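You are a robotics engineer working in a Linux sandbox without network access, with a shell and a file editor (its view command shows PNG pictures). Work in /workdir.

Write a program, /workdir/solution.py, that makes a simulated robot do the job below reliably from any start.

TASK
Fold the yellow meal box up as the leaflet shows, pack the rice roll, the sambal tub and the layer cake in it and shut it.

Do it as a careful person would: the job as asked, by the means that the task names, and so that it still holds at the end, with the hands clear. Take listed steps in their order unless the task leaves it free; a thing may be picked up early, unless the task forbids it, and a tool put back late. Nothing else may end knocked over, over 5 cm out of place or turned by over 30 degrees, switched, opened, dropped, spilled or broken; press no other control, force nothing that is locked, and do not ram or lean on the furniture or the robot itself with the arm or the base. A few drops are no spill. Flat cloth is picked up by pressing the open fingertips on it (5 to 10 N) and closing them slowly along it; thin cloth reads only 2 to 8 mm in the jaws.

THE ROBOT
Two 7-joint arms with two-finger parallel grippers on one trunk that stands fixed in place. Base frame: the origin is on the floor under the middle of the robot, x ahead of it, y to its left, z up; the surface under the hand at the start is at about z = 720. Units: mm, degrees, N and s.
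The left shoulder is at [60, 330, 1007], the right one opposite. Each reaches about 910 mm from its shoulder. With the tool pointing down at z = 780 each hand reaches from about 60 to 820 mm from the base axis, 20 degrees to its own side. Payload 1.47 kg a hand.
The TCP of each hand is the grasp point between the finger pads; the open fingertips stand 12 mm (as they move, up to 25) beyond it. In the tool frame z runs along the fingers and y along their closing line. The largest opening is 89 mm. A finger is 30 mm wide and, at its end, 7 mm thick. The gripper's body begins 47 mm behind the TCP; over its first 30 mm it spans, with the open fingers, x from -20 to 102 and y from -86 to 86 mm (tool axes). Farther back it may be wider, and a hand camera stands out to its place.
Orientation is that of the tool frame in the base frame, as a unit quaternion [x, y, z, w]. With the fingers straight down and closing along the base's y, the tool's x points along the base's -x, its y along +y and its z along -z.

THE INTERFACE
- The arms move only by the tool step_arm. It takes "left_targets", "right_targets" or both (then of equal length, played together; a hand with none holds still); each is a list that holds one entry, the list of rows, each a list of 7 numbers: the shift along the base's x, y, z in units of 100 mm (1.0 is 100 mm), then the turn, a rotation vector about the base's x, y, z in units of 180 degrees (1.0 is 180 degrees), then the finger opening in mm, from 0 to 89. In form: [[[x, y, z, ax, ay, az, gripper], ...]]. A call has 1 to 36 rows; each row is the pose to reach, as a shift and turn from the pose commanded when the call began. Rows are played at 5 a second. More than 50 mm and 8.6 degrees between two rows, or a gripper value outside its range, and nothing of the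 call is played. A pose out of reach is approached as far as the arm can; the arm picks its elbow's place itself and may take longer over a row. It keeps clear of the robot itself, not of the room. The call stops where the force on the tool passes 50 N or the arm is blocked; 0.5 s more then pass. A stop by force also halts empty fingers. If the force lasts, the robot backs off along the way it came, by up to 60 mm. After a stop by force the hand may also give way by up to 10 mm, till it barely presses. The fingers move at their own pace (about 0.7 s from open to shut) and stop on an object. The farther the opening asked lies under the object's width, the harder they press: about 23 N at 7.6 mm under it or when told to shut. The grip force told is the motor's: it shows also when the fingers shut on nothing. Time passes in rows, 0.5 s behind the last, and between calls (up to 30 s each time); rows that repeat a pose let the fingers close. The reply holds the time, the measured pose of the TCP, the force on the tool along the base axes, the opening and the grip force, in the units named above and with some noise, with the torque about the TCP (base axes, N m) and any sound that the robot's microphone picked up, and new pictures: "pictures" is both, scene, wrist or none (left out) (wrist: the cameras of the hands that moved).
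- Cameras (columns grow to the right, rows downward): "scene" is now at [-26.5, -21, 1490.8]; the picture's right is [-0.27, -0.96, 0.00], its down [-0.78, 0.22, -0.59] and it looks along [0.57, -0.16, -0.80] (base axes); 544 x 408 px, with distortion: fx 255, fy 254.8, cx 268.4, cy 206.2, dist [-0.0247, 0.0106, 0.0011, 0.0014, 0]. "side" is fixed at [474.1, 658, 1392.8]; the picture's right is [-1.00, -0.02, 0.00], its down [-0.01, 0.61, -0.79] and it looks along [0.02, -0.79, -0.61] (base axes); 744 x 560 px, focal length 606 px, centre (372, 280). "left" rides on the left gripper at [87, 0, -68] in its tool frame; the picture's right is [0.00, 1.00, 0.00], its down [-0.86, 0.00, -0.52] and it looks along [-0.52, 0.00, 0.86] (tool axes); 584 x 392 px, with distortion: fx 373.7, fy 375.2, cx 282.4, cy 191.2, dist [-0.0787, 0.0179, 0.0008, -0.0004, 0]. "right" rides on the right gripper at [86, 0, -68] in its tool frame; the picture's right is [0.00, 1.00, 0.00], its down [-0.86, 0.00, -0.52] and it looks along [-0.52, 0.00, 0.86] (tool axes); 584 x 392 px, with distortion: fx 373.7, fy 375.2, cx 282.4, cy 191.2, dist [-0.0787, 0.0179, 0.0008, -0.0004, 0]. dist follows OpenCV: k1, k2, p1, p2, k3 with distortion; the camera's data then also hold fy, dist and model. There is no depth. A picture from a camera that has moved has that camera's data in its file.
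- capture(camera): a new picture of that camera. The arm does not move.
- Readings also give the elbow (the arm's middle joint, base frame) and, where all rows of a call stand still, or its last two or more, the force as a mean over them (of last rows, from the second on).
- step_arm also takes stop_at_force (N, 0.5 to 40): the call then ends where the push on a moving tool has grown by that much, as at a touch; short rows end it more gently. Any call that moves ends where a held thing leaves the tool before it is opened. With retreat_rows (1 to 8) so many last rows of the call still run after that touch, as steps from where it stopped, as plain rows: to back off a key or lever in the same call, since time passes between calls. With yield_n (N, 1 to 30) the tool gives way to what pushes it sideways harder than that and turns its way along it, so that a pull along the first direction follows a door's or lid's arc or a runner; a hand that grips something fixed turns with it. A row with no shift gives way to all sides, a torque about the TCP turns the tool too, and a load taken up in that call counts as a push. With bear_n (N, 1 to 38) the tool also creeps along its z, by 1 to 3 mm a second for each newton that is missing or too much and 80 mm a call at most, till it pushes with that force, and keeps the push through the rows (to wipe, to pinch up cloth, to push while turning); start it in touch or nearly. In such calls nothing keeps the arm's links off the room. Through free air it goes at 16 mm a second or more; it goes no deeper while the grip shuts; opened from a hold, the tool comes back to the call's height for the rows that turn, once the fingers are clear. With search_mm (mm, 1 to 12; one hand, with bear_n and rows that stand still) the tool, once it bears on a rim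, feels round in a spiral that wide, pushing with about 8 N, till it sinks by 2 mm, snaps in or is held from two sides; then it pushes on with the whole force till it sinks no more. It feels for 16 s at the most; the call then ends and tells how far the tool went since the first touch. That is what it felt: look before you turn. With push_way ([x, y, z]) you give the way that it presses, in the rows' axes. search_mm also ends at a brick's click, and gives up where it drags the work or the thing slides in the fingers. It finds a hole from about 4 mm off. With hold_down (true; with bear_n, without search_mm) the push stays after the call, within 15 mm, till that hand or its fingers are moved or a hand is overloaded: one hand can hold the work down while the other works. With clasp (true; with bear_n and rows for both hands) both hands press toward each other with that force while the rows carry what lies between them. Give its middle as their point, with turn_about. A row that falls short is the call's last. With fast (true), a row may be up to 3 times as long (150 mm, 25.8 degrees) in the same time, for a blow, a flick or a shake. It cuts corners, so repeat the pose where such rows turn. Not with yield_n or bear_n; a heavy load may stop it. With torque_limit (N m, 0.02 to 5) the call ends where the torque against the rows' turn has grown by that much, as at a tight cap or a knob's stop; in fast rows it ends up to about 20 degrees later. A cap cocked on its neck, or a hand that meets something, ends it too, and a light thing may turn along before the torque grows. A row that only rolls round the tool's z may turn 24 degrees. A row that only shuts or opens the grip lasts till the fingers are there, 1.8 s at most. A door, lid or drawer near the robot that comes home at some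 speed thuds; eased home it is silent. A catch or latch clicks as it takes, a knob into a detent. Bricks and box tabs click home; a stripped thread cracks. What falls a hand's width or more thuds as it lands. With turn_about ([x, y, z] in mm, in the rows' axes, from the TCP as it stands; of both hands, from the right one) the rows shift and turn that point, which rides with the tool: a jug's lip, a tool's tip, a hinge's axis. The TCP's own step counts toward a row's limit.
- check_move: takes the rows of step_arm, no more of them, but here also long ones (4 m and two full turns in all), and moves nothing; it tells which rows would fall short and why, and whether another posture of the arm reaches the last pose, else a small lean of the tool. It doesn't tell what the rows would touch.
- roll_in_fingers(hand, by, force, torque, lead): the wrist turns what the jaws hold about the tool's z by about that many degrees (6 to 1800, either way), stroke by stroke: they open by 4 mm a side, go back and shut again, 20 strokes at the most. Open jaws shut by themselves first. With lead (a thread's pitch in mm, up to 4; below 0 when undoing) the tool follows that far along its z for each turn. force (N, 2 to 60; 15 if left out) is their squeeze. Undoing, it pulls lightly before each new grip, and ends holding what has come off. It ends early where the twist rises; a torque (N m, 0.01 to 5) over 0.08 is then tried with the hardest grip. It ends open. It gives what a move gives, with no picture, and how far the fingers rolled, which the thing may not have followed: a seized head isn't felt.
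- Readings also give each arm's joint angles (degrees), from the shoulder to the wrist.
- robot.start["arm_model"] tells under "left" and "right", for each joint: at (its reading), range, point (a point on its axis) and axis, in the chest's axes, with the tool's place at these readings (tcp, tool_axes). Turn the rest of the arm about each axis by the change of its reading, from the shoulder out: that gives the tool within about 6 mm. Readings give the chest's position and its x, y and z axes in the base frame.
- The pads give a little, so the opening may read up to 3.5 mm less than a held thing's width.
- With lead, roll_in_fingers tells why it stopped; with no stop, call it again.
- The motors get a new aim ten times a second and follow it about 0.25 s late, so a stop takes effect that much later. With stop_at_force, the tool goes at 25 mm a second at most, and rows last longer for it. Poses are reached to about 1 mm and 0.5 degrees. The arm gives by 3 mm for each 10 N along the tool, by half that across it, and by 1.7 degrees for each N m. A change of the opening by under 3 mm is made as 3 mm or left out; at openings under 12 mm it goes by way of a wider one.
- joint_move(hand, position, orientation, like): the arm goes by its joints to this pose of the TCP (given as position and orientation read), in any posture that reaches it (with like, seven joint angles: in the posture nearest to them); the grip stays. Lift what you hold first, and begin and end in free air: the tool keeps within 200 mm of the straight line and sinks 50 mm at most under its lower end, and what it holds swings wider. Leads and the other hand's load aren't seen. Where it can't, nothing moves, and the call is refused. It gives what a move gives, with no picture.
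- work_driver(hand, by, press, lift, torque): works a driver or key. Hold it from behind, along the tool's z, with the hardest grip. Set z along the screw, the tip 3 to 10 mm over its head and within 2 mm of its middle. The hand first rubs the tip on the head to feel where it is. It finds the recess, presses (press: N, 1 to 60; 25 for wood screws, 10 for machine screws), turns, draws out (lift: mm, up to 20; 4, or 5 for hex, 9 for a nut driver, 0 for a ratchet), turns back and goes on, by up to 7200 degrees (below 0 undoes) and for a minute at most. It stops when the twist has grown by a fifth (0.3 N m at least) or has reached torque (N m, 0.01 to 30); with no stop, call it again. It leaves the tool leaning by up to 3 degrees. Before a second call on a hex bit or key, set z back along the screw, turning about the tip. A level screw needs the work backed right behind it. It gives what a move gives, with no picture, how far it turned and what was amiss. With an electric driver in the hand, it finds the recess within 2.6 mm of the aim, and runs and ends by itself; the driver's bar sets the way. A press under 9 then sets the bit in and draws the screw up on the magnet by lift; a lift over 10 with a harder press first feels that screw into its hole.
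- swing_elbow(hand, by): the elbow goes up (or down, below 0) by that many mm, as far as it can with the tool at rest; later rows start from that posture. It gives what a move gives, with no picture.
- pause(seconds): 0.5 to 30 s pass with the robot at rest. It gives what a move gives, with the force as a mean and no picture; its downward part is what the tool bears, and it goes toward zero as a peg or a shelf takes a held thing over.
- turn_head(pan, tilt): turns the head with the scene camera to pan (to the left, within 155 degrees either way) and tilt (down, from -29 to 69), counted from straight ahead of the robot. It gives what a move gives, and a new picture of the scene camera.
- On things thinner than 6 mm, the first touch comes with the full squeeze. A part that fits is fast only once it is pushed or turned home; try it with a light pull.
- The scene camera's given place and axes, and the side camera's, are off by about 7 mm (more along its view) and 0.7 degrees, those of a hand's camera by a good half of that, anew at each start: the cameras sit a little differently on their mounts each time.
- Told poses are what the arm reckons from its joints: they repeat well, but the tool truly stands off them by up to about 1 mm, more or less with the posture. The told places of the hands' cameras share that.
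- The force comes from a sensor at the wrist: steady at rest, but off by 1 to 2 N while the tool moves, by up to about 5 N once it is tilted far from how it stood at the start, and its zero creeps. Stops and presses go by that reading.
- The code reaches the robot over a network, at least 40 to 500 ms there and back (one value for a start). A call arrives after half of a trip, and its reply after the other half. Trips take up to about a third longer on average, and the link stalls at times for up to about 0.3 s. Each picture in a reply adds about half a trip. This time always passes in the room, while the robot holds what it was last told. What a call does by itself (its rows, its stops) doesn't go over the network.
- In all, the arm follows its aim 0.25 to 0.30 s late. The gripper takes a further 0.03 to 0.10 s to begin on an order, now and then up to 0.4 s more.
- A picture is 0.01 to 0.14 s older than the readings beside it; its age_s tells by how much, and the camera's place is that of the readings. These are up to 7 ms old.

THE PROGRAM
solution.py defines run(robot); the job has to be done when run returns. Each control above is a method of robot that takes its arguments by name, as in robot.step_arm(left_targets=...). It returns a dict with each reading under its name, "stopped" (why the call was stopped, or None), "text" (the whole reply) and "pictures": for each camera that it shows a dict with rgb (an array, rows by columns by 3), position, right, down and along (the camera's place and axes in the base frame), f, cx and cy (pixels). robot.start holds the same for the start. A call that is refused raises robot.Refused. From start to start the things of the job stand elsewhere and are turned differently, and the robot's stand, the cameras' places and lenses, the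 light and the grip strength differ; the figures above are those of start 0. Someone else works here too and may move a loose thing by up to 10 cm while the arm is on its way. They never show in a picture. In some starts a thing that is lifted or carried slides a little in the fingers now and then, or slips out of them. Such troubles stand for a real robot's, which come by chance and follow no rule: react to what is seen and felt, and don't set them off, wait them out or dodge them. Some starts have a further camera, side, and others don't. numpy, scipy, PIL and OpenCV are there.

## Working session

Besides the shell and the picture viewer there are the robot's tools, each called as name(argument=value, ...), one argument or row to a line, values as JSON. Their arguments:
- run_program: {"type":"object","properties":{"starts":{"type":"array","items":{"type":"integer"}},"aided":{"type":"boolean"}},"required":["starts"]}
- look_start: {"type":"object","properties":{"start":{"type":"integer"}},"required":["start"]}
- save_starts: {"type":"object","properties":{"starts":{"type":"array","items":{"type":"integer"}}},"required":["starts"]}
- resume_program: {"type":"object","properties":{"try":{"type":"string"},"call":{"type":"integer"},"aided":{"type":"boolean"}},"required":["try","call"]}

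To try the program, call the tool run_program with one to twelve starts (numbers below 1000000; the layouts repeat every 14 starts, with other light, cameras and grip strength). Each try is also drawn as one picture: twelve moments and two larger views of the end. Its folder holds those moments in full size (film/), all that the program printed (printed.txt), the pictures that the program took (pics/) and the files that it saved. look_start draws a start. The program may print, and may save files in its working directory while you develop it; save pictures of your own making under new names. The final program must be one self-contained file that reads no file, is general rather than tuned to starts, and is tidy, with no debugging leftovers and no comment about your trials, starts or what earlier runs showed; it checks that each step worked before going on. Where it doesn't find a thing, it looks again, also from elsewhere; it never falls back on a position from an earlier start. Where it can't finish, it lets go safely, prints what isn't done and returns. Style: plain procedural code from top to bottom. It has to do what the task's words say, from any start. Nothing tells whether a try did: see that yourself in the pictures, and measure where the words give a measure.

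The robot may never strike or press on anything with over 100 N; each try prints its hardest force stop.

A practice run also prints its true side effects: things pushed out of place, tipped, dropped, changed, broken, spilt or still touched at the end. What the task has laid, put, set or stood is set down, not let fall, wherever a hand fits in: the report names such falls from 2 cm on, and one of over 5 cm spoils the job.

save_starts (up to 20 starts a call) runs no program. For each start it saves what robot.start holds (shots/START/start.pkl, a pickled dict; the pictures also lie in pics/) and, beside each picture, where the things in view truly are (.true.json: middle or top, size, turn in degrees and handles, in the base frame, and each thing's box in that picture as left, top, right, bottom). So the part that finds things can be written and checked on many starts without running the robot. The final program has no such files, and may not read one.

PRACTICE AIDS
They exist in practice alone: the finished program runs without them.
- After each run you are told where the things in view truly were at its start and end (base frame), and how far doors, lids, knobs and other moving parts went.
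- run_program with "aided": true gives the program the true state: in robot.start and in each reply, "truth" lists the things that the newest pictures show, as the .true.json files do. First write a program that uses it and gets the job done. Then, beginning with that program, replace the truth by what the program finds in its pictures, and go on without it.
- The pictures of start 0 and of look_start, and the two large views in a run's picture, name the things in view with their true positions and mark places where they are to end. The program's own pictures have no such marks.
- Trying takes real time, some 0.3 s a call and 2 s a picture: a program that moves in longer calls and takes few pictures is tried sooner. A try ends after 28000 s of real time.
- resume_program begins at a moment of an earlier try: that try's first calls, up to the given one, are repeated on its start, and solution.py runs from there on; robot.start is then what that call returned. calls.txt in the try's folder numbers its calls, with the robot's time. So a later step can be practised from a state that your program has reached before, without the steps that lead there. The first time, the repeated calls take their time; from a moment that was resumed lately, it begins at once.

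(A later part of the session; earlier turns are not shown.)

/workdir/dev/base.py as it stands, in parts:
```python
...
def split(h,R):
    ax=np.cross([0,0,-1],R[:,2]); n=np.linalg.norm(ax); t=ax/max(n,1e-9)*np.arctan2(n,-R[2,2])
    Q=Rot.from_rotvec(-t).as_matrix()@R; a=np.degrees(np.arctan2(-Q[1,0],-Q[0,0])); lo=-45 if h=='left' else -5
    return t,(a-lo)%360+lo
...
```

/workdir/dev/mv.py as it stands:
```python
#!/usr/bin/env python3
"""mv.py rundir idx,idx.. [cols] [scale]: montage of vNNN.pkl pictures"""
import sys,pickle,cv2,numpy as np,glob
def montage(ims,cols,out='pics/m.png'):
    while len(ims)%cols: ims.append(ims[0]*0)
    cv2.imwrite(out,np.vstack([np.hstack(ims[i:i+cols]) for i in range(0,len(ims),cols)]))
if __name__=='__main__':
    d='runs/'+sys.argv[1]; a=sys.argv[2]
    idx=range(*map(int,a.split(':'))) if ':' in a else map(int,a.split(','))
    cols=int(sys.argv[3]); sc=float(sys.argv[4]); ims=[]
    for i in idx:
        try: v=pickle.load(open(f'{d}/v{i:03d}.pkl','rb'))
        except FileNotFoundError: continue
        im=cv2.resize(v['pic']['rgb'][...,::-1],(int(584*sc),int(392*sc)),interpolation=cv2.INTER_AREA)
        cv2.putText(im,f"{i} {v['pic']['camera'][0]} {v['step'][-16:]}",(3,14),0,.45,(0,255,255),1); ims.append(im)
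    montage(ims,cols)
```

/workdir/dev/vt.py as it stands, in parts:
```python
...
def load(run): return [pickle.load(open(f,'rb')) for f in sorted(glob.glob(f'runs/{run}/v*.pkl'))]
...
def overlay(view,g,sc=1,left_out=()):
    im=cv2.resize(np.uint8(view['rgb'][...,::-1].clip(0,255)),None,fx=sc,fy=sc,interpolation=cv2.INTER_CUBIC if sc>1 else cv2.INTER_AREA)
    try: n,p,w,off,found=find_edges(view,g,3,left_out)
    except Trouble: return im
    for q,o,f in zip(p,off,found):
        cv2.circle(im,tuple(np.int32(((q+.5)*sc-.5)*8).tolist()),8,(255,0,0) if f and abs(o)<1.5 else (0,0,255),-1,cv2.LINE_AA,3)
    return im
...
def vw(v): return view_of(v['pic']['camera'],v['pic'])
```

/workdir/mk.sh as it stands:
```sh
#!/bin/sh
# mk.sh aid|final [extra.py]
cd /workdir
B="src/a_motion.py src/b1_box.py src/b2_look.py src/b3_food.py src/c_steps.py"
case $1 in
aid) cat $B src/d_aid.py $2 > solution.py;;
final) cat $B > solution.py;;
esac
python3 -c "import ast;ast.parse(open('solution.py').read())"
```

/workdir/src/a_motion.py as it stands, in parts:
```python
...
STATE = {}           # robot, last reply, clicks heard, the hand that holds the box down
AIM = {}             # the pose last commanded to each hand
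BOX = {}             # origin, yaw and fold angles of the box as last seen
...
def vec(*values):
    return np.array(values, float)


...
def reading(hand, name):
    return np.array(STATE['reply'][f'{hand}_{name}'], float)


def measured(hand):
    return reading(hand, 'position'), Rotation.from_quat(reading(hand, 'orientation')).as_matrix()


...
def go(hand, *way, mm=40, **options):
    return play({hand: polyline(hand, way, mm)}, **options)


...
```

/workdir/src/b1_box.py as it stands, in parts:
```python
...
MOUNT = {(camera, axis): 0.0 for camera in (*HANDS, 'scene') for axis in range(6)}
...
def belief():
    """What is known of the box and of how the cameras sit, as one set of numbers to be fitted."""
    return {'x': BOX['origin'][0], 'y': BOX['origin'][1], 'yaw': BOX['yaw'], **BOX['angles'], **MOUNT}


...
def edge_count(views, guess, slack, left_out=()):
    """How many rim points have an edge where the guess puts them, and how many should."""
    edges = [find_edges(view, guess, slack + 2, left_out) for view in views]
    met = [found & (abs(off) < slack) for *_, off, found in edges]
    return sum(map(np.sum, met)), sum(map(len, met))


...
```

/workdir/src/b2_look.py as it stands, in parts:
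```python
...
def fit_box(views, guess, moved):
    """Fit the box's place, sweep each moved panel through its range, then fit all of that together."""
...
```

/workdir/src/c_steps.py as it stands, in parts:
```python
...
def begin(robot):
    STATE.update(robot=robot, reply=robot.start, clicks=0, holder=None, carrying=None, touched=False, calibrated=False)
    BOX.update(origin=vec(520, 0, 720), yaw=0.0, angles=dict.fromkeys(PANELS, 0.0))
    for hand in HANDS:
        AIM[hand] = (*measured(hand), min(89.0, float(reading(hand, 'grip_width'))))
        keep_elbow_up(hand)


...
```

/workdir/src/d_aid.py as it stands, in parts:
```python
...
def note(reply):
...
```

```bash
cd /workdir; for s in 2 5; do echo START $s; cat runs/053_start$s/printed.txt; grep -n -A14 -m1 "== crease the right wing" runs/053_start$s/trace.txt | cut -c1-330; done; cat runs/053_start12/looks.txt
```

```text
START 2
Trying to crease the right wing: a pose is out of reach
Trying to crease the right wing: a pose is out of reach
Trying to crease the right wing: a pose is out of reach
The hands could not be taken clear: a pose is out of reach
Not done: crease the right wing, crease the flap, raise the back wall, pack the rice roll, pack the sambal tub, pack the layer cake, shut the lid
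220:== crease the right wing
221-247 506s lift_hands<take_places l[-126,224,129]F[0,0,0]g89/0 r[27,226,14]F[1,-1,2]g0/23 Ls=90 Rs=91 Lfe=90 Rfe=90 Lbe=92 Rbe=93 F=90 T=89 I=90 Lw=93 box=[-6, -3, 1],0.6,0  
222-248 508s lift_hands<take_places l[-126,225,137]F[0,0,0]g89/0 r[27,225,127]F[1,-2,1]g0/22 Ls=90 Rs=91 Lfe=90 Rfe=90 Lbe=92 Rbe=93 F=90 T=89 I=90 Lw=93 box=[-6, -3, 1],0.6,0  
223-249 511s take_places<hold_box l[-137,259,137]F[0,0,0]g89/0 r[99,0,127]F[1,-1,1]g0/22 Ls=90 Rs=91 Lfe=90 Rfe=90 Lbe=92 Rbe=93 F=90 T=89 I=90 Lw=93 box=[-6, -3, 1],0.6,0  
224-250 518s travel<take_places l[88,330,129]F[0,0,0]g89/0 r[3,-44,127]F[0,0,0]g0/22 Ls=90 Rs=91 Lfe=90 Rfe=90 Lbe=92 Rbe=93 F=90 T=89 I=90 Lw=93 box=[-6, -3, 1],0.6,0  
225-251 520s keep_elbow_up<travel l[88,330,128]F[0,0,0]g89/0 r[3,-44,128]F[0,0,0]g0/22 Ls=90 Rs=91 Lfe=90 Rfe=90 Lbe=92 Rbe=93 F=90 T=89 I=90 Lw=93 box=[-6, -3, 1],0.6,0 left hand out of reach, approached as far as the arm can: row 1 
226-252 521s keep_elbow_up<travel l[88,330,128]F[0,0,0]g89/0 r[3,-44,128]F[0,0,0]g0/23 Ls=90 Rs=91 Lfe=90 Rfe=90 Lbe=92 Rbe=93 F=90 T=89 I=90 Lw=93 box=[-6, -3, 1],0.6,0 right hand out of reach, approached as far as the arm can: row 1 
227-253 522s take_places<hold_box l[121,225,129]F[0,0,0]g89/0 r[-31,62,128]F[0,-1,0]g0/22 Ls=90 Rs=91 Lfe=90 Rfe=90 Lbe=92 Rbe=93 F=90 T=89 I=90 Lw=93 box=[-6, -3, 1],0.6,0  
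228-255 526s travel<press l[129,225,129]F[0,0,0]g89/0 r[-31,226,12]F[1,-2,2]g0/23 Ls=90 Rs=91 Lfe=90 Rfe=90 Lbe=92 Rbe=93 F=90 T=89 I=90 Lw=93 box=[1, -1, 1],0.2,0  
229-256 527s keep_elbow_up<travel l[129,225,129]F[0,0,0]g89/0 r[-31,226,11]F[0,-1,2]g0/23 Ls=90 Rs=91 Lfe=90 Rfe=90 Lbe=92 Rbe=93 F=90 T=89 I=90 Lw=93 box=[1, -1, 1],0.2,0 right hand out of reach, approached as far as the arm can: row 1 
230-257 530s press<hold_box l[129,225,129]F[0,0,0]g89/0 r[-31,225,5]F[-2,-8,34]g0/22 Ls=90 Rs=91 Lfe=90 Rfe=90 Lbe=92 Rbe=93 F=90 T=89 I=90 Lw=93 box=[1, -1, 2],0.2,0  
231-259 532s travel<crack l[139,225,108]F[0,1,0]g0/22 r[-31,224,5]F[-2,-6,33]g0/22 Ls=90 Rs=91 Lfe=90 Rfe=90 Lbe=92 Rbe=93 F=90 T=89 I=90 Lw=93 box=[2, -1, 2],0.3,0 left hand out of reach, approached as far as the arm can: row 2 (row 2: joint 1 at its end (1 is at the shoulder); short by 28.0 mm and 0.0 degrees) 
232-260 534s lift_hands<let_go l[140,225,108]F[0,0,0]g0/22 r[-30,225,13]F[1,-1,1]g0/23 Ls=90 Rs=91 Lfe=90 Rfe=90 Lbe=92 Rbe=93 F=90 T=89 I=90 Lw=93 box=[1, -2, 2],0.3,0  
233-261 536s lift_hands<let_go l[137,226,125]F[0,0,0]g0/22 r[-30,225,127]F[1,-2,2]g0/23 Ls=90 Rs=91 Lfe=90 Rfe=90 Lbe=92 Rbe=93 F=90 T=89 I=90 Lw=93 box=[1, -2, 2],0.3,0  
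234-== crease the right wing
START 5
Trying to crease the right wing: a pose is out of reach
The hands could not be taken clear: a pose is out of reach
Trying to crease the right wing: a pose is out of reach
The hands could not be taken clear: a pose is out of reach
Trying to crease the right wing: a pose is out of reach
The hands could not be taken clear: a pose is out of reach
Not done: crease the right wing, crease the flap, raise the back wall, pack the rice roll, pack the sambal tub, pack the layer cake, shut the lid
215:== crease the right wing
216-242 464s lift_hands<take_places l[-129,224,128]F[0,0,0]g88/0 r[25,226,13]F[1,0,-1]g0/16 Ls=91 Rs=91 Lfe=90 Rfe=90 Lbe=91 Rbe=92 F=90 T=89 I=90 Lw=93 box=[-6, -1, 3],0.4,0  
217-243 466s lift_hands<take_places l[-130,224,136]F[0,0,0]g88/0 r[25,226,126]F[1,1,-1]g0/17 Ls=91 Rs=91 Lfe=90 Rfe=90 Lbe=91 Rbe=92 F=90 T=89 I=90 Lw=93 box=[-6, -1, 3],0.4,0  
218-244 469s take_places<hold_box l[-140,263,136]F[0,0,0]g88/0 r[88,-4,127]F[1,0,-1]g0/17 Ls=91 Rs=91 Lfe=90 Rfe=90 Lbe=91 Rbe=92 F=90 T=89 I=90 Lw=93 box=[-6, -1, 3],0.4,0  
219-245 476s travel<take_places l[92,327,128]F[0,0,0]g88/0 r[-2,-41,127]F[0,0,0]g0/16 Ls=91 Rs=91 Lfe=90 Rfe=90 Lbe=91 Rbe=92 F=90 T=89 I=90 Lw=93 box=[-6, -1, 3],0.4,0  
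220-246 477s keep_elbow_up<travel l[92,327,128]F[0,0,0]g88/0 r[-1,-41,127]F[0,0,0]g0/17 Ls=91 Rs=91 Lfe=90 Rfe=90 Lbe=91 Rbe=92 F=90 T=89 I=90 Lw=93 box=[-6, -1, 3],0.4,0 left hand out of reach, approached as far as the arm can: row 1 
221-247 478s keep_elbow_up<travel l[92,327,128]F[0,0,0]g88/0 r[-1,-41,127]F[0,0,0]g0/17 Ls=91 Rs=91 Lfe=90 Rfe=90 Lbe=91 Rbe=92 F=90 T=89 I=90 Lw=93 box=[-6, -1, 3],0.4,0 right hand out of reach, approached as far as the arm can: row 1 
222-248 480s take_places<hold_box l[121,224,128]F[0,0,0]g88/0 r[-30,62,127]F[0,0,0]g0/17 Ls=91 Rs=91 Lfe=90 Rfe=90 Lbe=91 Rbe=92 F=90 T=89 I=90 Lw=93 box=[-6, -1, 3],0.4,0  
223-250 483s travel<press l[129,224,128]F[0,0,0]g88/0 r[-31,226,11]F[1,0,-1]g0/17 Ls=91 Rs=91 Lfe=90 Rfe=90 Lbe=91 Rbe=92 F=90 T=89 I=90 Lw=93 box=[0, 0, 3],0.1,0  
224-251 484s keep_elbow_up<travel l[129,224,127]F[0,0,0]g88/0 r[-30,226,12]F[1,1,-1]g0/17 Ls=91 Rs=91 Lfe=90 Rfe=90 Lbe=91 Rbe=92 F=90 T=89 I=90 Lw=93 box=[0, 0, 3],0.1,0 right hand out of reach, approached as far as the arm can: row 1 
225-252 487s press<hold_box l[128,224,128]F[0,0,0]g88/0 r[-32,224,2]F[-3,-4,29]g0/16 Ls=91 Rs=91 Lfe=90 Rfe=90 Lbe=91 Rbe=92 F=90 T=89 I=90 Lw=93 box=[0, 0, 3],0.1,0  
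226-254 488s travel<crack l[148,224,100]F[0,0,0]g0/19 r[-32,225,2]F[-3,-5,30]g0/16 Ls=91 Rs=91 Lfe=90 Rfe=90 Lbe=91 Rbe=92 F=90 T=89 I=90 Lw=93 box=[1, 0, 3],0.1,0 left hand out of reach, approached as far as the arm can: row 2 (row 2: joint 1 at its end (1 is at the shoulder); short by 16.0 mm and 0.0 degrees) 
227-255 490s lift_hands<let_go l[149,224,99]F[0,0,0]g0/19 r[-30,226,13]F[0,1,-1]g0/17 Ls=91 Rs=91 Lfe=90 Rfe=90 Lbe=91 Rbe=92 F=90 T=89 I=90 Lw=93 box=[1, 0, 3],0.1,0  
228-256 491s lift_hands<let_go l[147,225,119]F[0,0,0]g0/19 r[-30,227,52]F[1,1,-1]g0/17 Ls=91 Rs=91 Lfe=90 Rfe=90 Lbe=91 Rbe=92 F=90 T=89 I=90 Lw=93 box=[1, 0, 3],0.1,0 left hand out of reach, approached as far as the arm can: row 1 (row 1: joint 1 at its end (1 is at the shoulder); short by 6.0 mm and 0.0 degrees) 
229-== crease the right wing
v3  out the blank sup98/538 sh9 e-2.6,-4.3,-0.1 0.2s
v5  out the blank sup98/506 sh7 e-0.7,-5.1,0.1 0.3s
v7  out the blank sup97/495 sh4 e-0.4,-5.2,-0.3 0.3s
v13 te the cameras sup92/1376 sh4 e0.3,-1.2,-0.4 0.7s
v14  the left side sup93/211 sh0 e0.6,-1.4,-0.4 Ls=-0(0) Lfe=-0(0) Lbe=-1(0) 1.7s
v15  the left side sup92/210 sh0 e0.6,-1.2,-0.5 0.1s
v16  the left side sup92/218 sh2 e0.5,-1.5,0.4 Ls=90(90) Lfe=-28(-27) Lbe=-27(-27) 1.7s
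v17 the right side sup96/214 sh2 e-0.6,-1.2,0.3 Rs=-1(0) Rfe=0(0) Rbe=-0(0) 1.6s
v18 the right side sup96/216 sh0 e-0.6,-1.5,0.3 0.1s
v19 the right side sup80/212 sh0 e-0.1,-1.4,0.1 Rs=92(92) Rfe=-35(-35) Rbe=-35(-35) 1.7s
v20 the front ears sup90/184 sh1 e0.3,-0.5,0.1 Rfe=-35(-35) Lfe=-27(-27) 1.2s
v21 the front ears sup94/185 sh0 e0.3,-0.6,0.1 0.1s
v22 the front ears sup93/180 sh0 e-0.4,-0.9,0.1 Rfe=92(91) 0.6s
v23 the front ears sup89/176 sh1 e0.7,-1.0,0.2 Lfe=93(93) 0.6s
v24  the back ears sup86/169 sh0 e0.9,-1.1,0.4 Rbe=-35(-35) Lbe=-27(-27) 1.2s
v25  the back ears sup86/169 sh0 e1.1,-1.0,0.4 0.1s
v26  the back ears sup78/164 sh0 e0.9,-1.8,0.5 Rbe=96(92) 0.6s
v27  the back ears sup81/151 sh1 e0.6,-1.3,0.5 Lbe=94(92) 0.5s
v28 the front wall sup93/164 sh1 e0.4,-0.3,0.4 0.1s
v29 the front wall sup90/165 sh0 e-0.5,-0.6,0.3 0.1s
v31 the front wall sup79/260 sh1 e0.5,-0.2,0.4 F=90(90) T=63(80) I=90(100) 3.4s
v33 w the box over sup71/334 sh1 e0.2,-1.7,0.3 0.7s
v35 w the box over sup69/333 sh2 e1.0,-1.0,0.3 0.6s
v36  the left wing sup95/169 sh0 e1.0,-0.6,0.3 Lw=0(0) 0.7s
v37  the left wing sup86/166 sh0 e0.2,-0.7,0.3 0.1s
v38  the left wing sup84/181 sh3 e0.9,-1.0,0.1 Lw=94(94) 0.6s
v39 the right wing sup92/170 sh3 e0.1,-0.3,0.0 Rw=-0(0) 0.6s
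v40 the right wing sup85/170 sh1 e-0.3,-0.6,-0.0 0.1s
v41 the right wing sup85/182 sh1 e-0.9,-0.4,0.2 Rw=98(98) 0.6s
v42 rease the flap sup85/159 sh0 e-0.8,-0.7,0.3 Fl=-1(0) 0.5s
v43 rease the flap sup84/151 sh0 e-0.9,-0.6,0.3 0.1s
v44 rease the flap sup78/147 sh0 e-0.3,-0.1,0.1 Fl=55(55) 0.6s
v45  the back wall sup86/222 sh1 e-0.7,-0.7,0.3 B=-0(-0) 0.6s
v46  the back wall sup90/221 sh0 e-0.6,-0.4,0.3 0.1s
v47  the back wall sup81/247 sh1 e-0.8,-0.8,0.3 B=27(27) Lid=-1(13) 1.1s
v50  the rice roll sup54/135 sh1 e1.0,-1.2,0.1 0.4s
v53 the sambal tub sup52/136 sh0 e0.8,-1.6,0.1 0.4s
v56 the layer cake sup55/136 sh0 e1.0,-1.5,0.1 0.4s
v57 shut the lid LOST 0.3s
v59 shut the lid sup56/174 sh7 e0.9,0.0,0.2 0.4s
v60 shut the lid sup64/148 sh3 e-0.0,-1.5,0.1 Lid=93(94) 1.4s
```

```bash
cd /workdir; python3 - <<'E'
import pickle
s=pickle.load(open('shots/0/start.pkl','rb'))
for h in ('left','right'):
    m=s['arm_model'][h]
    for k in m: print(h,k,m[k])
E
for s in 2 12; do echo START $s; n=$(grep -A1 -m1 "== crease the left wing" runs/053_start$s/trace.txt | tail -1 | cut -d' ' -f1); awk -v n=$n '$1>=n-6 && $1<=n+45' runs/053_start$s/q.txt | awk 'NR%2==1' | sed 's/\.[0-9]//g; s/, /,/g'; done
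```

```text
left at [30.75, 11.47, 11.66, 95.48, -2.4, 73.38, -137.07]
left range [[-175.0, 175.0], [-116.0, 118.0], [-175.0, 175.0], [-3.0, 181.0], [-175.0, 175.0], [-95.0, 178.0], [-175.0, 175.0]]
left point [[60.0, 330.0, 0.0], [60.0, 330.0, 0.0], [110.1, 300.2, 287.1], [147.9, 265.3, 276.9], [406.8, 29.3, 252.6], [406.8, 29.3, 252.6], [462.4, -22.3, 155.5]]
left axis [[0.0, 0.0, -1.0], [0.5114, 0.8594, 0.0], [-0.1709, 0.1017, -0.98], [0.6711, 0.7403, -0.0402], [-0.7018, 0.6518, 0.2875], [0.6805, 0.7328, 0.0], [0.0012, -0.001, 1.0]]
left slides [False, False, False, False, False, False, False]
left tcp [462.2, -22.1, 5.7]
left tool_axes [[-1.0, -0.0009, 0.0012], [-0.0009, 1.0, 0.001], [-0.0012, 0.001, -1.0]]
right at [-61.6, -44.15, 36.72, 144.1, 25.52, 75.32, 139.62]
right range [[-175.0, 175.0], [-116.0, 118.0], [-175.0, 175.0], [-3.0, 181.0], [-175.0, 175.0], [-95.0, 178.0], [-175.0, 175.0]]
right point [[60.0, -330.0, 0.0], [60.0, -330.0, 0.0], [-37.1, -150.5, 210.2], [4.9, -162.1, 239.6], [292.5, -362.6, 220.3], [292.5, -362.6, 220.3], [350.4, -411.8, 123.2]]
right axis [[0.0, 0.0, 1.0], [0.8796, 0.4757, 0.0], [-0.3313, 0.6127, 0.7176], [0.501, 0.7587, -0.4165], [0.7372, -0.6261, -0.2538], [0.6474, 0.7622, 0.0003], [-0.0002, 0.0005, -1.0]]
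right slides [False, False, False, False, False, False, False]
right tcp [350.4, -411.7, -26.6]
right tool_axes [[-1.0, -0.0006, 0.0002], [-0.0006, 1.0, 0.0005], [-0.0002, 0.0005, -1.0]]
START 2
219 [154,-22,-143,109,-16,53,92] [210,367,1261] [33,8,-12,123,2,47,36] [147,-286,1289]
221 [162,-28,-140,104,-21,54,103] [236,351,1246] [29,21,-12,107,5,51,31] [199,-263,1261]
225 [160,-30,-135,102,-24,57,108] [244,355,1239] [31,22,-11,105,5,53,34] [200,-258,1259]
227 [107,-60,-83,129,-63,75,-142] [186,554,1158] [34,25,-10,98,5,55,40] [208,-239,1247]
229 [122,-19,-101,130,-25,48,-160] [160,391,1280] [37,31,-8,89,5,59,45] [221,-215,1229]
232 [122,-19,-101,130,-25,48,-160] [160,391,1280] [29,55,9,80,27,23,27] [290,-187,1131]
235 [152,-19,-136,141,-30,27,-156] [196,360,1269] [29,55,9,80,27,23,27] [290,-187,1131]
237 [146,-25,-131,138,-38,30,-150] [212,383,1258] [29,55,9,80,27,23,27] [291,-189,1131]
239 [146,-23,-131,140,-37,29,-150] [204,379,1261] [29,55,9,80,27,23,27] [291,-189,1131]
241 [152,-30,-139,131,-61,18,-133] [235,384,1241] [29,55,9,80,27,23,27] [292,-188,1129]
243 [132,-22,-113,133,-31,42,-155] [185,395,1269] [29,55,9,80,27,23,27] [292,-188,1129]
245 [127,-14,-107,130,-18,47,-164] [152,368,1286] [29,55,9,80,27,23,27] [292,-188,1129]
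248 [124,-13,-104,129,-17,48,-165] [148,367,1289] [32,42,4,81,26,34,33] [256,-199,1188]
250 [164,-54,-136,65,-35,73,7] [319,363,1147] [2,16,24,114,-8,50,-130] [186,-303,1275]
252 [172,-49,-152,66,-21,69,1] [314,337,1162] [2,16,24,114,-8,50,-130] [186,-303,1275]
255 [175,-66,-122,49,-51,83,18] [343,309,1098] [16,52,28,95,-9,12,-123] [302,-231,1150]
257 [175,-66,-122,49,-51,83,18] [343,309,1098] [35,48,9,93,34,15,-154] [263,-177,1161]
260 [175,-80,-91,41,-82,96,19] [353,301,1052] [35,47,8,93,36,16,-155] [259,-177,1165]
263 [174,-79,-90,43,-82,97,20] [352,306,1060] [39,34,1,94,31,28,-147] [221,-195,1218]
265 [149,-78,-89,68,-80,94,21] [334,429,1065] [12,14,14,115,-4,50,-132] [176,-289,1278]
267 [174,-58,-133,58,-40,76,17] [330,315,1129] [21,25,16,100,-8,55,-120] [212,-253,1250]
270 [174,-58,-133,58,-40,76,17] [331,316,1129] [26,49,18,95,15,13,-141] [280,-203,1161]
START 12
223 [153,-19,-144,113,-14,51,93] [195,362,1269] [34,9,-13,123,3,47,33] [148,-284,1287]
225 [163,-23,-143,109,-17,52,104] [219,345,1258] [31,21,-13,107,6,51,28] [201,-259,1260]
229 [162,-25,-139,107,-19,54,108] [223,345,1254] [34,22,-15,104,7,53,30] [200,-250,1257]
231 [102,-54,-82,134,-58,70,-140] [160,546,1183] [37,25,-13,100,7,55,35] [202,-235,1251]
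233 [94,0,-75,135,1,43,-174] [109,309,1299] [41,31,-11,90,7,58,41] [214,-208,1230]
236 [94,0,-75,135,0,43,-174] [108,310,1300] [31,54,8,82,31,24,22] [284,-181,1137]
239 [26,12,-5,145,3,21,-175] [166,283,1280] [31,54,8,82,31,24,22] [284,-181,1137]
241 [25,9,-5,144,1,25,-175] [151,291,1286] [31,54,8,82,31,24,22] [283,-183,1137]
243 [24,12,-4,138,1,28,-175] [168,286,1281] [31,54,8,82,31,23,21] [284,-183,1135]
245 [17,18,0,140,-13,5,-163] [197,288,1268] [31,54,8,82,31,23,21] [284,-183,1135]
247 [5,0,14,135,0,43,-174] [110,311,1300] [31,54,8,82,31,23,21] [284,-183,1135]
250 [5,-0,14,135,0,45,-174] [105,312,1301] [34,40,3,83,29,35,29] [249,-195,1194]
252 [161,-47,-137,76,-32,68,11] [300,376,1176] [6,14,21,116,-6,50,-133] [177,-297,1279]
254 [173,-53,-138,66,-34,72,19] [319,325,1152] [19,24,20,102,-10,54,-122] [210,-259,1254]
257 [173,-53,-138,66,-34,72,19] [319,325,1152] [22,49,23,97,8,13,-138] [285,-212,1162]
260 [174,-79,-117,48,-62,77,22] [356,314,1037] [23,50,22,96,10,12,-140] [287,-209,1158]
262 [172,-77,-121,53,-59,74,24] [355,323,1047] [23,50,22,96,10,12,-140] [287,-209,1158]
264 [169,-73,-119,57,-59,75,25] [352,336,1065] [23,50,23,96,9,12,-140] [286,-211,1158]
266 [164,-68,-120,70,-58,72,29] [344,364,1089] [23,50,22,96,9,12,-140] [287,-210,1158]
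268 [168,-72,-120,62,-52,86,25] [351,345,1070] [23,50,22,96,9,12,-140] [287,-210,1158]
270 [164,-63,-115,65,-54,80,27] [334,357,1120] [23,50,22,96,9,12,-140] [286,-210,1158]
273 [174,-51,-141,67,-31,71,18] [316,320,1158] [23,48,22,97,9,12,-139] [284,-210,1164]
```

```bash
cd /workdir; python3 - <<'E'
import glob,re,numpy as np
for d in sorted(glob.glob('runs/05[13]_*')):
    step={}; cur=''
    for l in open(d+'/trace.txt'):
        if l.startswith('=='): cur=l[3:].strip()[-12:]
        else: step[int(l.split()[0])]=cur
    prev=[None,None]; out=[]; J=[]
    for l in open(d+'/q.txt'):
        n=int(l.split()[0]); a=[np.array(eval(x)) for x in re.findall(r'\[.*?\]',l)]
        J.append(np.r_[a[0],a[2],a[3][1]])
        for h,q in enumerate((a[0],a[2])):
            f=abs(q[2])>90
            if f!=prev[h] and (f or prev[h] is not None): out.append(f"{'LR'[h]}{'+' if f else '-'}{n}({step.get(n,'')})")
            prev[h]=f
    J=np.array(J)
    print(d,' '.join(out)); print('   L j1',J[:,0].min(),J[:,0].max(),'j7',J[:,6].min(),J[:,6].max(),' R j1',J[:,7].min(),J[:,7].max(),'j3',J[:,9].min(),J[:,9].max(),'j7',J[:,13].min(),J[:,13].max(),'elbow y',J[:,14].min())
E
```

```text
runs/051_start1 L+38( the cameras) L-66(e right side) L+222(he left wing) L-232(he left wing)
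   L j1 -142.1 165.1 j7 -176.0 105.2  R j1 -21.7 57.9 j3 -37.5 42.7 j7 -170.6 166.7 elbow y -346.0
runs/051_start11 L+92(e right side) L-251(he left wing)
   L j1 -20.5 174.0 j7 -176.0 131.0  R j1 -32.8 76.8 j3 -46.7 35.1 j7 -175.6 156.0 elbow y -331.9
runs/051_start13 
   L j1 -15.3 63.1 j7 -175.3 116.7  R j1 -37.1 63.2 j3 -46.8 33.3 j7 -175.1 151.4 elbow y -419.0
runs/051_start4 L+77(e right side) L-227(he left wing) L+235(he left wing) L-245(he left wing)
   L j1 -21.1 174.9 j7 -175.6 127.7  R j1 -32.4 80.9 j3 -54.9 46.5 j7 -172.2 163.0 elbow y -322.1
runs/051_start7 
   L j1 -20.0 110.5 j7 -175.5 106.7  R j1 -53.3 58.6 j3 -44.2 68.4 j7 -175.4 156.4 elbow y -368.9
runs/051_start8 
   L j1 -19.6 69.7 j7 -176.5 118.7  R j1 -41.2 56.9 j3 -50.1 44.4 j7 -175.1 155.7 elbow y -375.1
runs/053_start12 L+80(e right side) L-231(he left wing) L+252(e right wing)
   L j1 5.7 176.5 j7 -175.9 129.6  R j1 -53.4 58.1 j3 -38.9 57.2 j7 -175.0 154.6 elbow y -404.1
runs/053_start2 L+66(e right side) L-227(he left wing) L+228(he left wing) L-264(e right wing) L+266(e right wing) L-278(e right wing) L+280(e right wing)
   L j1 11.7 176.0 j7 -175.1 130.0  R j1 -52.4 55.2 j3 -27.5 65.4 j7 -175.2 157.7 elbow y -370.2
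runs/053_start5 L+70(e right side) L-222(he left wing) L+224(he left wing) L-244(e right wing) L+245(e right wing) L-260(e right wing) L+261(e right wing) L-274(e right wing) L+276(e right wing)
   L j1 3.8 176.3 j7 -174.9 130.8  R j1 -31.2 51.2 j3 -21.1 49.0 j7 -175.4 170.8 elbow y -339.8
runs/053_start9 L+67(e right side) L-219(he left wing) L+220(he left wing) L-256(e right wing) L+258(e right wing) L-270(e right wing) L+272(e right wing)
   L j1 7.1 175.8 j7 -175.3 130.0  R j1 -23.0 56.6 j3 -26.3 42.0 j7 -174.8 166.7 elbow y -344.0
```

```bash
cd /workdir; ls runs/053_start2 | grep -v '^v[0-9]' | tr '\n' ' '; sed -n '248,254p' runs/053_start2/calls.txt | cut -c1-150; cat > dev/x1.py <<'E'

def run(robot):
    begin(robot)
    def q(): return np.round(reading('left','joint angles')).tolist()
    def jm(like):
        p,R=measured('left')
        try:
            r=note(robot.joint_move(hand='left',position=p.tolist(),orientation=Rotation.from_matrix(R).as_quat().tolist(),like=like))
            print('ok',r['time_s'],q(),np.round(measured('left')[0]-p,1),r['stopped'],r['text'][:300]); AIM['left']=(p,R,AIM['left'][2]); return True
        except robot.Refused as e: print('refused',e)
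    for k in range(6):
        j=reading('left','joint angles'); print(STATE['reply']['time_s'],q(),measured('left')[0])
        if jm([float(j[0]+j[2]),abs(float(j[1])),0,float(j[3]),0,60,float(j[6])]): break
        p,R,g=AIM['left']; d=p-vec(60,330,p[2]); go('left',(p-d/np.linalg.norm(d)*60,R,g))
E
./mk.sh aid dev/x1.py
```

```text
calls.txt film film.png log.txt looks.txt pics printed.txt q.txt solution.py state112.pkl state143.pkl state204.pkl state21.pkl state224.pkl state246.pkl state259.pkl state273.pkl state287.pkl state42.pkl state62.pkl state83.pkl trace.txt 248 508.5 s step_arm
249 511.2 s step_arm
250 518.5 s step_arm
251 519.8 s swing_elbow
252 520.8 s swing_elbow
253 522.3 s step_arm
254 522.5 s capture
```

resume_program(
  try="053_start2",
  call=250,
  aided=true,
)

```text
start 2: the program ran to its end; ended at 526 s after 3 calls; force stops 0; side effects: none; picture: runs/054_start2/film.png
truly, at the start (base frame, mm): yellow meal box middle [517.0, -142.0, 721.0], turned -12.0 degrees; rice roll middle [458.0, -441.0, 738.0], turned 91.0 degrees; yellow meal box inside top [517.0, -141.0, 723.0], turned -12.0 degrees; sambal tub middle [533.0, -439.0, 738.0], turned 91.0 degrees; layer cake middle [607.0, -437.0, 738.0], turned 91.0 degrees; yellow meal box left back ear middle [421.0, -16.0, 721.0], turned to 0.0 degrees (shut 90.0, open 0.0); yellow meal box left side middle [399.0, -117.0, 721.0], turned to -0.0 degrees (shut 90.0, open 0.0); yellow meal box back wall middle [539.0, -39.0, 721.0], turned to -0.0 degrees (shut 90.0, open 0.0); yellow meal box left lid wing middle [455.0, 86.0, 721.0], turned to 0.0 degrees (shut 90.0, open 0.0); yellow meal box lid middle [561.0, 59.0, 721.0], turned to 0.0 degrees (shut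 90.0, open 0.0); yellow meal box left front ear middle [377.0, -217.0, 721.0], turned to -0.0 degrees (shut 90.0, open 0.0); serving tray middle [533.0, -439.0, 725.0], turned 91.0 degrees; yellow meal box front wall middle [494.0, -246.0, 721.0], turned to -0.0 degrees (shut 90.0, open 0.0); yellow meal box right back ear middle [656.0, -68.0, 721.0], turned to 0.0 degrees (shut 90.0, open 0.0); yellow meal box right side middle [635.0, -168.0, 721.0], turned to -0.0 degrees (shut 90.0, open 0.0); yellow meal box wall top middle [487.0, -277.0, 721.0], turned to -0.0 degrees (shut 90.0, open 0.0)
truly, at the end (base frame, mm): yellow meal box middle [530.0, -67.0, 721.0], turned -17.0 degrees; rice roll middle [458.0, -441.0, 738.0], turned 91.0 degrees; yellow meal box inside top [530.0, -66.0, 723.0], turned -17.0 degrees; sambal tub middle [533.0, -439.0, 738.0], turned 91.0 degrees; layer cake middle [607.0, -437.0, 738.0], turned 91.0 degrees; yellow meal box wall top middle [508.0, -138.0, 780.0], turned to 89.4 degrees (shut 90.0, open 0.0); yellow meal box inner wall middle [509.0, -134.0, 751.0], turned to 89.9 degrees (shut 90.0, open 0.0); yellow meal box front wall middle [507.0, -141.0, 751.0], turned to 89.5 degrees (shut 90.0, open 0.0); yellow meal box right front ear middle [567.0, -155.0, 750.0], turned to 89.6 degrees (shut 90.0, open 0.0); yellow meal box left front ear middle [449.0, -119.0, 750.0], turned to 89.6 degrees (shut 90.0, open 0.0); yellow meal box right side middle [616.0, -94.0, 751.0], turned to 91.3 degrees (shut 90.0, open 0.0); yellow meal box left side middle [442.0, -40.0, 751.0], turned to 90.2 degrees (shut 90.0, open 0.0); yellow meal box lid flap middle [618.0, 222.0, 722.0], turned to 0.1 degrees (shut 90.0, open 0.0);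 yellow meal box right back ear middle [609.0, -17.0, 750.0], turned to 92.7 degrees (shut 90.0, open 0.0); yellow meal box left back ear middle [492.0, 20.0, 750.0], turned to 91.6 degrees (shut 90.0, open 0.0); yellow meal box right lid wing middle [695.0, 101.0, 722.0], turned to 0.1 degrees (shut 90.0, open 0.0)
truly, parts that move: yellow meal box left back ear turns from 90 (shut) to 0 (open) degrees: 0 at the start, -48.4 to 160.2 on the way, 91.6 at the end; yellow meal box left side turns from 90 (shut) to 0 (open) degrees: -0 at the start, -0 to 152 on the way, 90.2 at the end; yellow meal box back wall turns from 90 (shut) to 0 (open) degrees: -0 at the start, -0.2 to 4.1 on the way, -0 at the end; yellow meal box left lid wing turns from 90 (shut) to 0 (open) degrees: 0 at the start, 0 to 159 on the way, 93.3 at the end; yellow meal box lid turns from 90 (shut) to 0 (open) degrees: 0 at the start, 0 to 0.1 on the way, 0 at the end; yellow meal box left front ear turns from 90 (shut) to 0 (open) degrees: -0 at the start, -48.4 to 155.3 on the way, 89.6 at the end; yellow meal box front wall turns from 90 (shut) to 0 (open) degrees: -0 at the start, -0.5 to 90.5 on the way, 89.5 at the end; yellow meal box right back ear turns from 90 (shut) to 0 (open) degrees: 0 at the start, -68.1 to 158.1 on the way, 92.7 at the end
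520.8 [173.0, -49.0, -153.0, 66.0, -22.0, 69.0, 2.0] [719.3 222.  861.5]
ok 526.0 [10.0, 46.0, -1.0, 67.0, 1.0, 67.0, -9.0] [-0.1 -0.5  0.5] None time_s: 526.0
left_position: [719.2, 221.5, 862.0]
left_orientation: [0.988, -0.157, -0.002, 0.002]
left_ft_force: [0.3, 0.0, 0.2]
left_torque: [0.01, 0.03, -0.01]
left_grip_width: 88.7
left_grip_force: 0.0
left_joint angles: [10.0, 46.1, -1.1, 66.9, 1.0, 67.2, -9.2]
left_elbow: [304.2, 288.0, 1172.
```

```bash
cd /workdir; cat dev/vt.py; cat dev/seq.py; tail -5 runs/053_start12/log.txt
```

```text
import pickle,glob,sys,time
sys.path.insert(0,'dev')
from mv import montage
for f in ('a_motion','b1_box','b2_look','b3_food'):
    try: exec(open(f'src/{f}.py').read())
    except FileNotFoundError: pass
def load(run): return [pickle.load(open(f,'rb')) for f in sorted(glob.glob(f'runs/{run}/v*.pkl'))]
def true_guess(v):
    T=v['truth']; b=T['box']; g={'x':b['centre'][0],'y':b['centre'][1],'yaw':b['yaw'],**{n:T[n]['now'] if n in T else 0. for n in PANELS},**MOUNT}
    return g
def overlay(view,g,sc=1,left_out=()):
    im=cv2.resize(np.uint8(view['rgb'][...,::-1].clip(0,255)),None,fx=sc,fy=sc,interpolation=cv2.INTER_CUBIC if sc>1 else cv2.INTER_AREA)
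    try: n,p,w,off,found=find_edges(view,g,3,left_out)
    except Trouble: return im
    for q,o,f in zip(p,off,found):
        cv2.circle(im,tuple(np.int32(((q+.5)*sc-.5)*8).tolist()),8,(255,0,0) if f and abs(o)<1.5 else (0,0,255),-1,cv2.LINE_AA,3)
    return im
BOX.update(origin=vec(520,0,720),yaw=0.,angles=dict.fromkeys(PANELS,0.))
CAL={(h,a):(4 if a<3 else .4) for h in HANDS for a in range(6)}
def calib(V):
    for k in MOUNT: MOUNT[k]=0.
    C=[v for v in V if v['step'].startswith('calib')]; T=true_guess(C[-1]); STATE['calibrated']=False
    BOX.update(origin=vec(T['x'],T['y'],720),yaw=T['yaw'],angles=dict.fromkeys(PANELS,0.))
    g=locate([vw(v) for v in C],{}); MOUNT.update({k:g[k] for k in MOUNT}); STATE['calibrated']=True
def vw(v): return view_of(v['pic']['camera'],v['pic'])
exec(open('dev/vt.py').read())
rng=np.random.default_rng(0)
runs=sys.argv[1].split(','); noise=float(sys.argv[2]) if len(sys.argv)>2 else 3
ims=[]; rows={}
for r in runs:
    V=load(r); 
    for k in MOUNT: MOUNT[k]=0.
    STATE['calibrated']=False; ang=dict.fromkeys(PANELS,0.); C=[v for v in V if v['step'].startswith('calib')]; cnt={}
    for i,v in enumerate(V):
        if v['pic']['camera']=='scene': continue
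        T=true_guess(v); BOX.update(origin=vec(T['x'],T['y'],720)+vec(*rng.normal(0,noise,2),0),yaw=T['yaw']+rng.normal(0,noise/6),angles=dict(ang))
        if v['step'].startswith('calib'):
            if v is C[-1]:
                views=[view_of(v['pic']['camera'],v['pic']) for v in C]; g=locate(views,{})
                MOUNT.update({k:g[k] for k in MOUNT})
                believe(g); STATE['calibrated']=True
            continue
        if v['step'].startswith('pack') and abs(v['tool'][0][1]-T['y'])>100: continue
        moved={n:(90 if T[n]>70 else 50 if T[n]>40 else 20 if T[n]>10 else -30 if T[n]<-10 else 0) for n in PANELS if abs(T[n]-v['box']['angles'].get(n,0))>6}
        view=view_of(v['pic']['camera'],v['pic']); t=time.time()
        cnt[v['step']]=cnt.get(v['step'],0)+1; key=(v['step'][-18:],min(cnt[v['step']],2 if v['step'].startswith('lay') else 9))
        try: g=locate([view],moved)
        except Trouble as e:
            rows.setdefault(key,[]).append('LOST'); ims.append(overlay(view,{**belief(),**moved},.7)); ang.update({n:T[n] for n in moved}); continue
        ang={n:g[n] for n in PANELS}; met,due=edge_count([view],g,1.5)
        d=turn(UP,-T['yaw'])@vec(g['x']-T['x'],g['y']-T['y'],0)
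        rows.setdefault(key,[]).append(f"{d[0]:.0f},{d[1]:.0f},{g['yaw']-T['yaw']:.0f}|{100*met//due}/{due}"+''.join(f" {g[n]-T[n]:+.0f}" for n in moved))
        if np.hypot(*d[:2])>(2.5 if STATE['calibrated'] else 12) or any(abs(g[n]-T[n])>4 for n in moved): 
            ims.append(overlay(view,g,.7)); cv2.putText(ims[-1],f'{r} {i+1}',(3,14),0,.5,(0,255,255)); ang.update({n:T[n] for n in moved})
for k,v in rows.items(): print(k[0],k[1],'  '.join(v[:7]).replace('-0,','0,'))
print(len(ims))
if ims: montage(ims[:16],4)
341 pack the rice roll: Ls=91 Rs=91 Lfe=90 Rfe=90 Lbe=92 Rbe=92 F=90 T=89 I=90 B=27 Lw=94 Rw=97 Fl=55 box=[-1, 1, 1],-0.1,0
364 ack the sambal tub: Ls=91 Rs=91 Lfe=90 Rfe=90 Lbe=92 Rbe=92 F=90 T=89 I=90 B=27 Lw=94 Rw=97 Fl=55 box=[-1, 2, 1],-0.1,0
387 ack the layer cake: Ls=91 Rs=91 Lfe=90 Rfe=90 Lbe=92 Rbe=92 F=90 T=89 I=90 B=27 Lw=94 Rw=97 Fl=55 box=[-1, 1, 1],-0.1,0
389 shut the lid: Ls=91 Rs=91 Lfe=90 Rfe=90 Lbe=92 Rbe=92 F=90 T=89 I=90 B=27 Lw=94 Rw=97 Fl=55 box=[-1, 1, 1],-0.1,0
427 shut the lid: Ls=91 Rs=91 Lfe=90 Rfe=90 Lbe=91 Rbe=92 F=90 T=89 I=90 B=88 Lid=94 Lw=93 Rw=97 Fl=86 box=[0, 1, 1],-0.1,0
```

```bash
cd /workdir; cat > dev/ov.py <<'E'
exec(open('dev/vt.py').read())
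# ov.py run n n n : overlay of the belief at that time, refitted
V=load(sys.argv[1]); ims=[]
for n in map(int,sys.argv[2:]):
    v=V[n-1]; BOX.update(v['box']); MOUNT.update(v['mount']); STATE['calibrated']=True; view=vw(v)
    g=fit_box([view],belief(),{}); print(n,edge_count([view],g,1.5),{k:round(a) for k,a in BOX['angles'].items() if a})
    ims.append(overlay(view,g,1.3))
montage(ims,2)
E
python3 dev/ov.py 053_start12 35 50 57 59
```

```text
35 (np.int64(169), 193) {'front wall': 90, 'wall top': 90, 'inner wall': 90, 'left side': 90, 'left front ear': 93, 'left back ear': 94, 'right side': 92, 'right front ear': 92, 'right back ear': 96}
50 (np.int64(73), 135) {'front wall': 90, 'wall top': 90, 'inner wall': 90, 'back wall': 27, 'lid': -1, 'lid flap': 55, 'left lid wing': 94, 'left side': 90, 'left front ear': 93, 'left back ear': 94, 'right lid wing': 98, 'right side': 92, 'right front ear': 92, 'right back ear': 96}
57 (np.int64(92), 190) {'front wall': 90, 'wall top': 90, 'inner wall': 90, 'back wall': 27, 'lid': -1, 'lid flap': 55, 'left lid wing': 94, 'left side': 90, 'left front ear': 93, 'left back ear': 94, 'right lid wing': 98, 'right side': 92, 'right front ear': 92, 'right back ear': 96}
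59 (np.int64(98), 174) {'front wall': 90, 'wall top': 90, 'inner wall': 90, 'back wall': 27, 'lid': -1, 'lid flap': 55, 'left lid wing': 94, 'left side': 90, 'left front ear': 93, 'left back ear': 94, 'right lid wing': 98, 'right side': 92, 'right front ear': 92, 'right back ear': 96}
```

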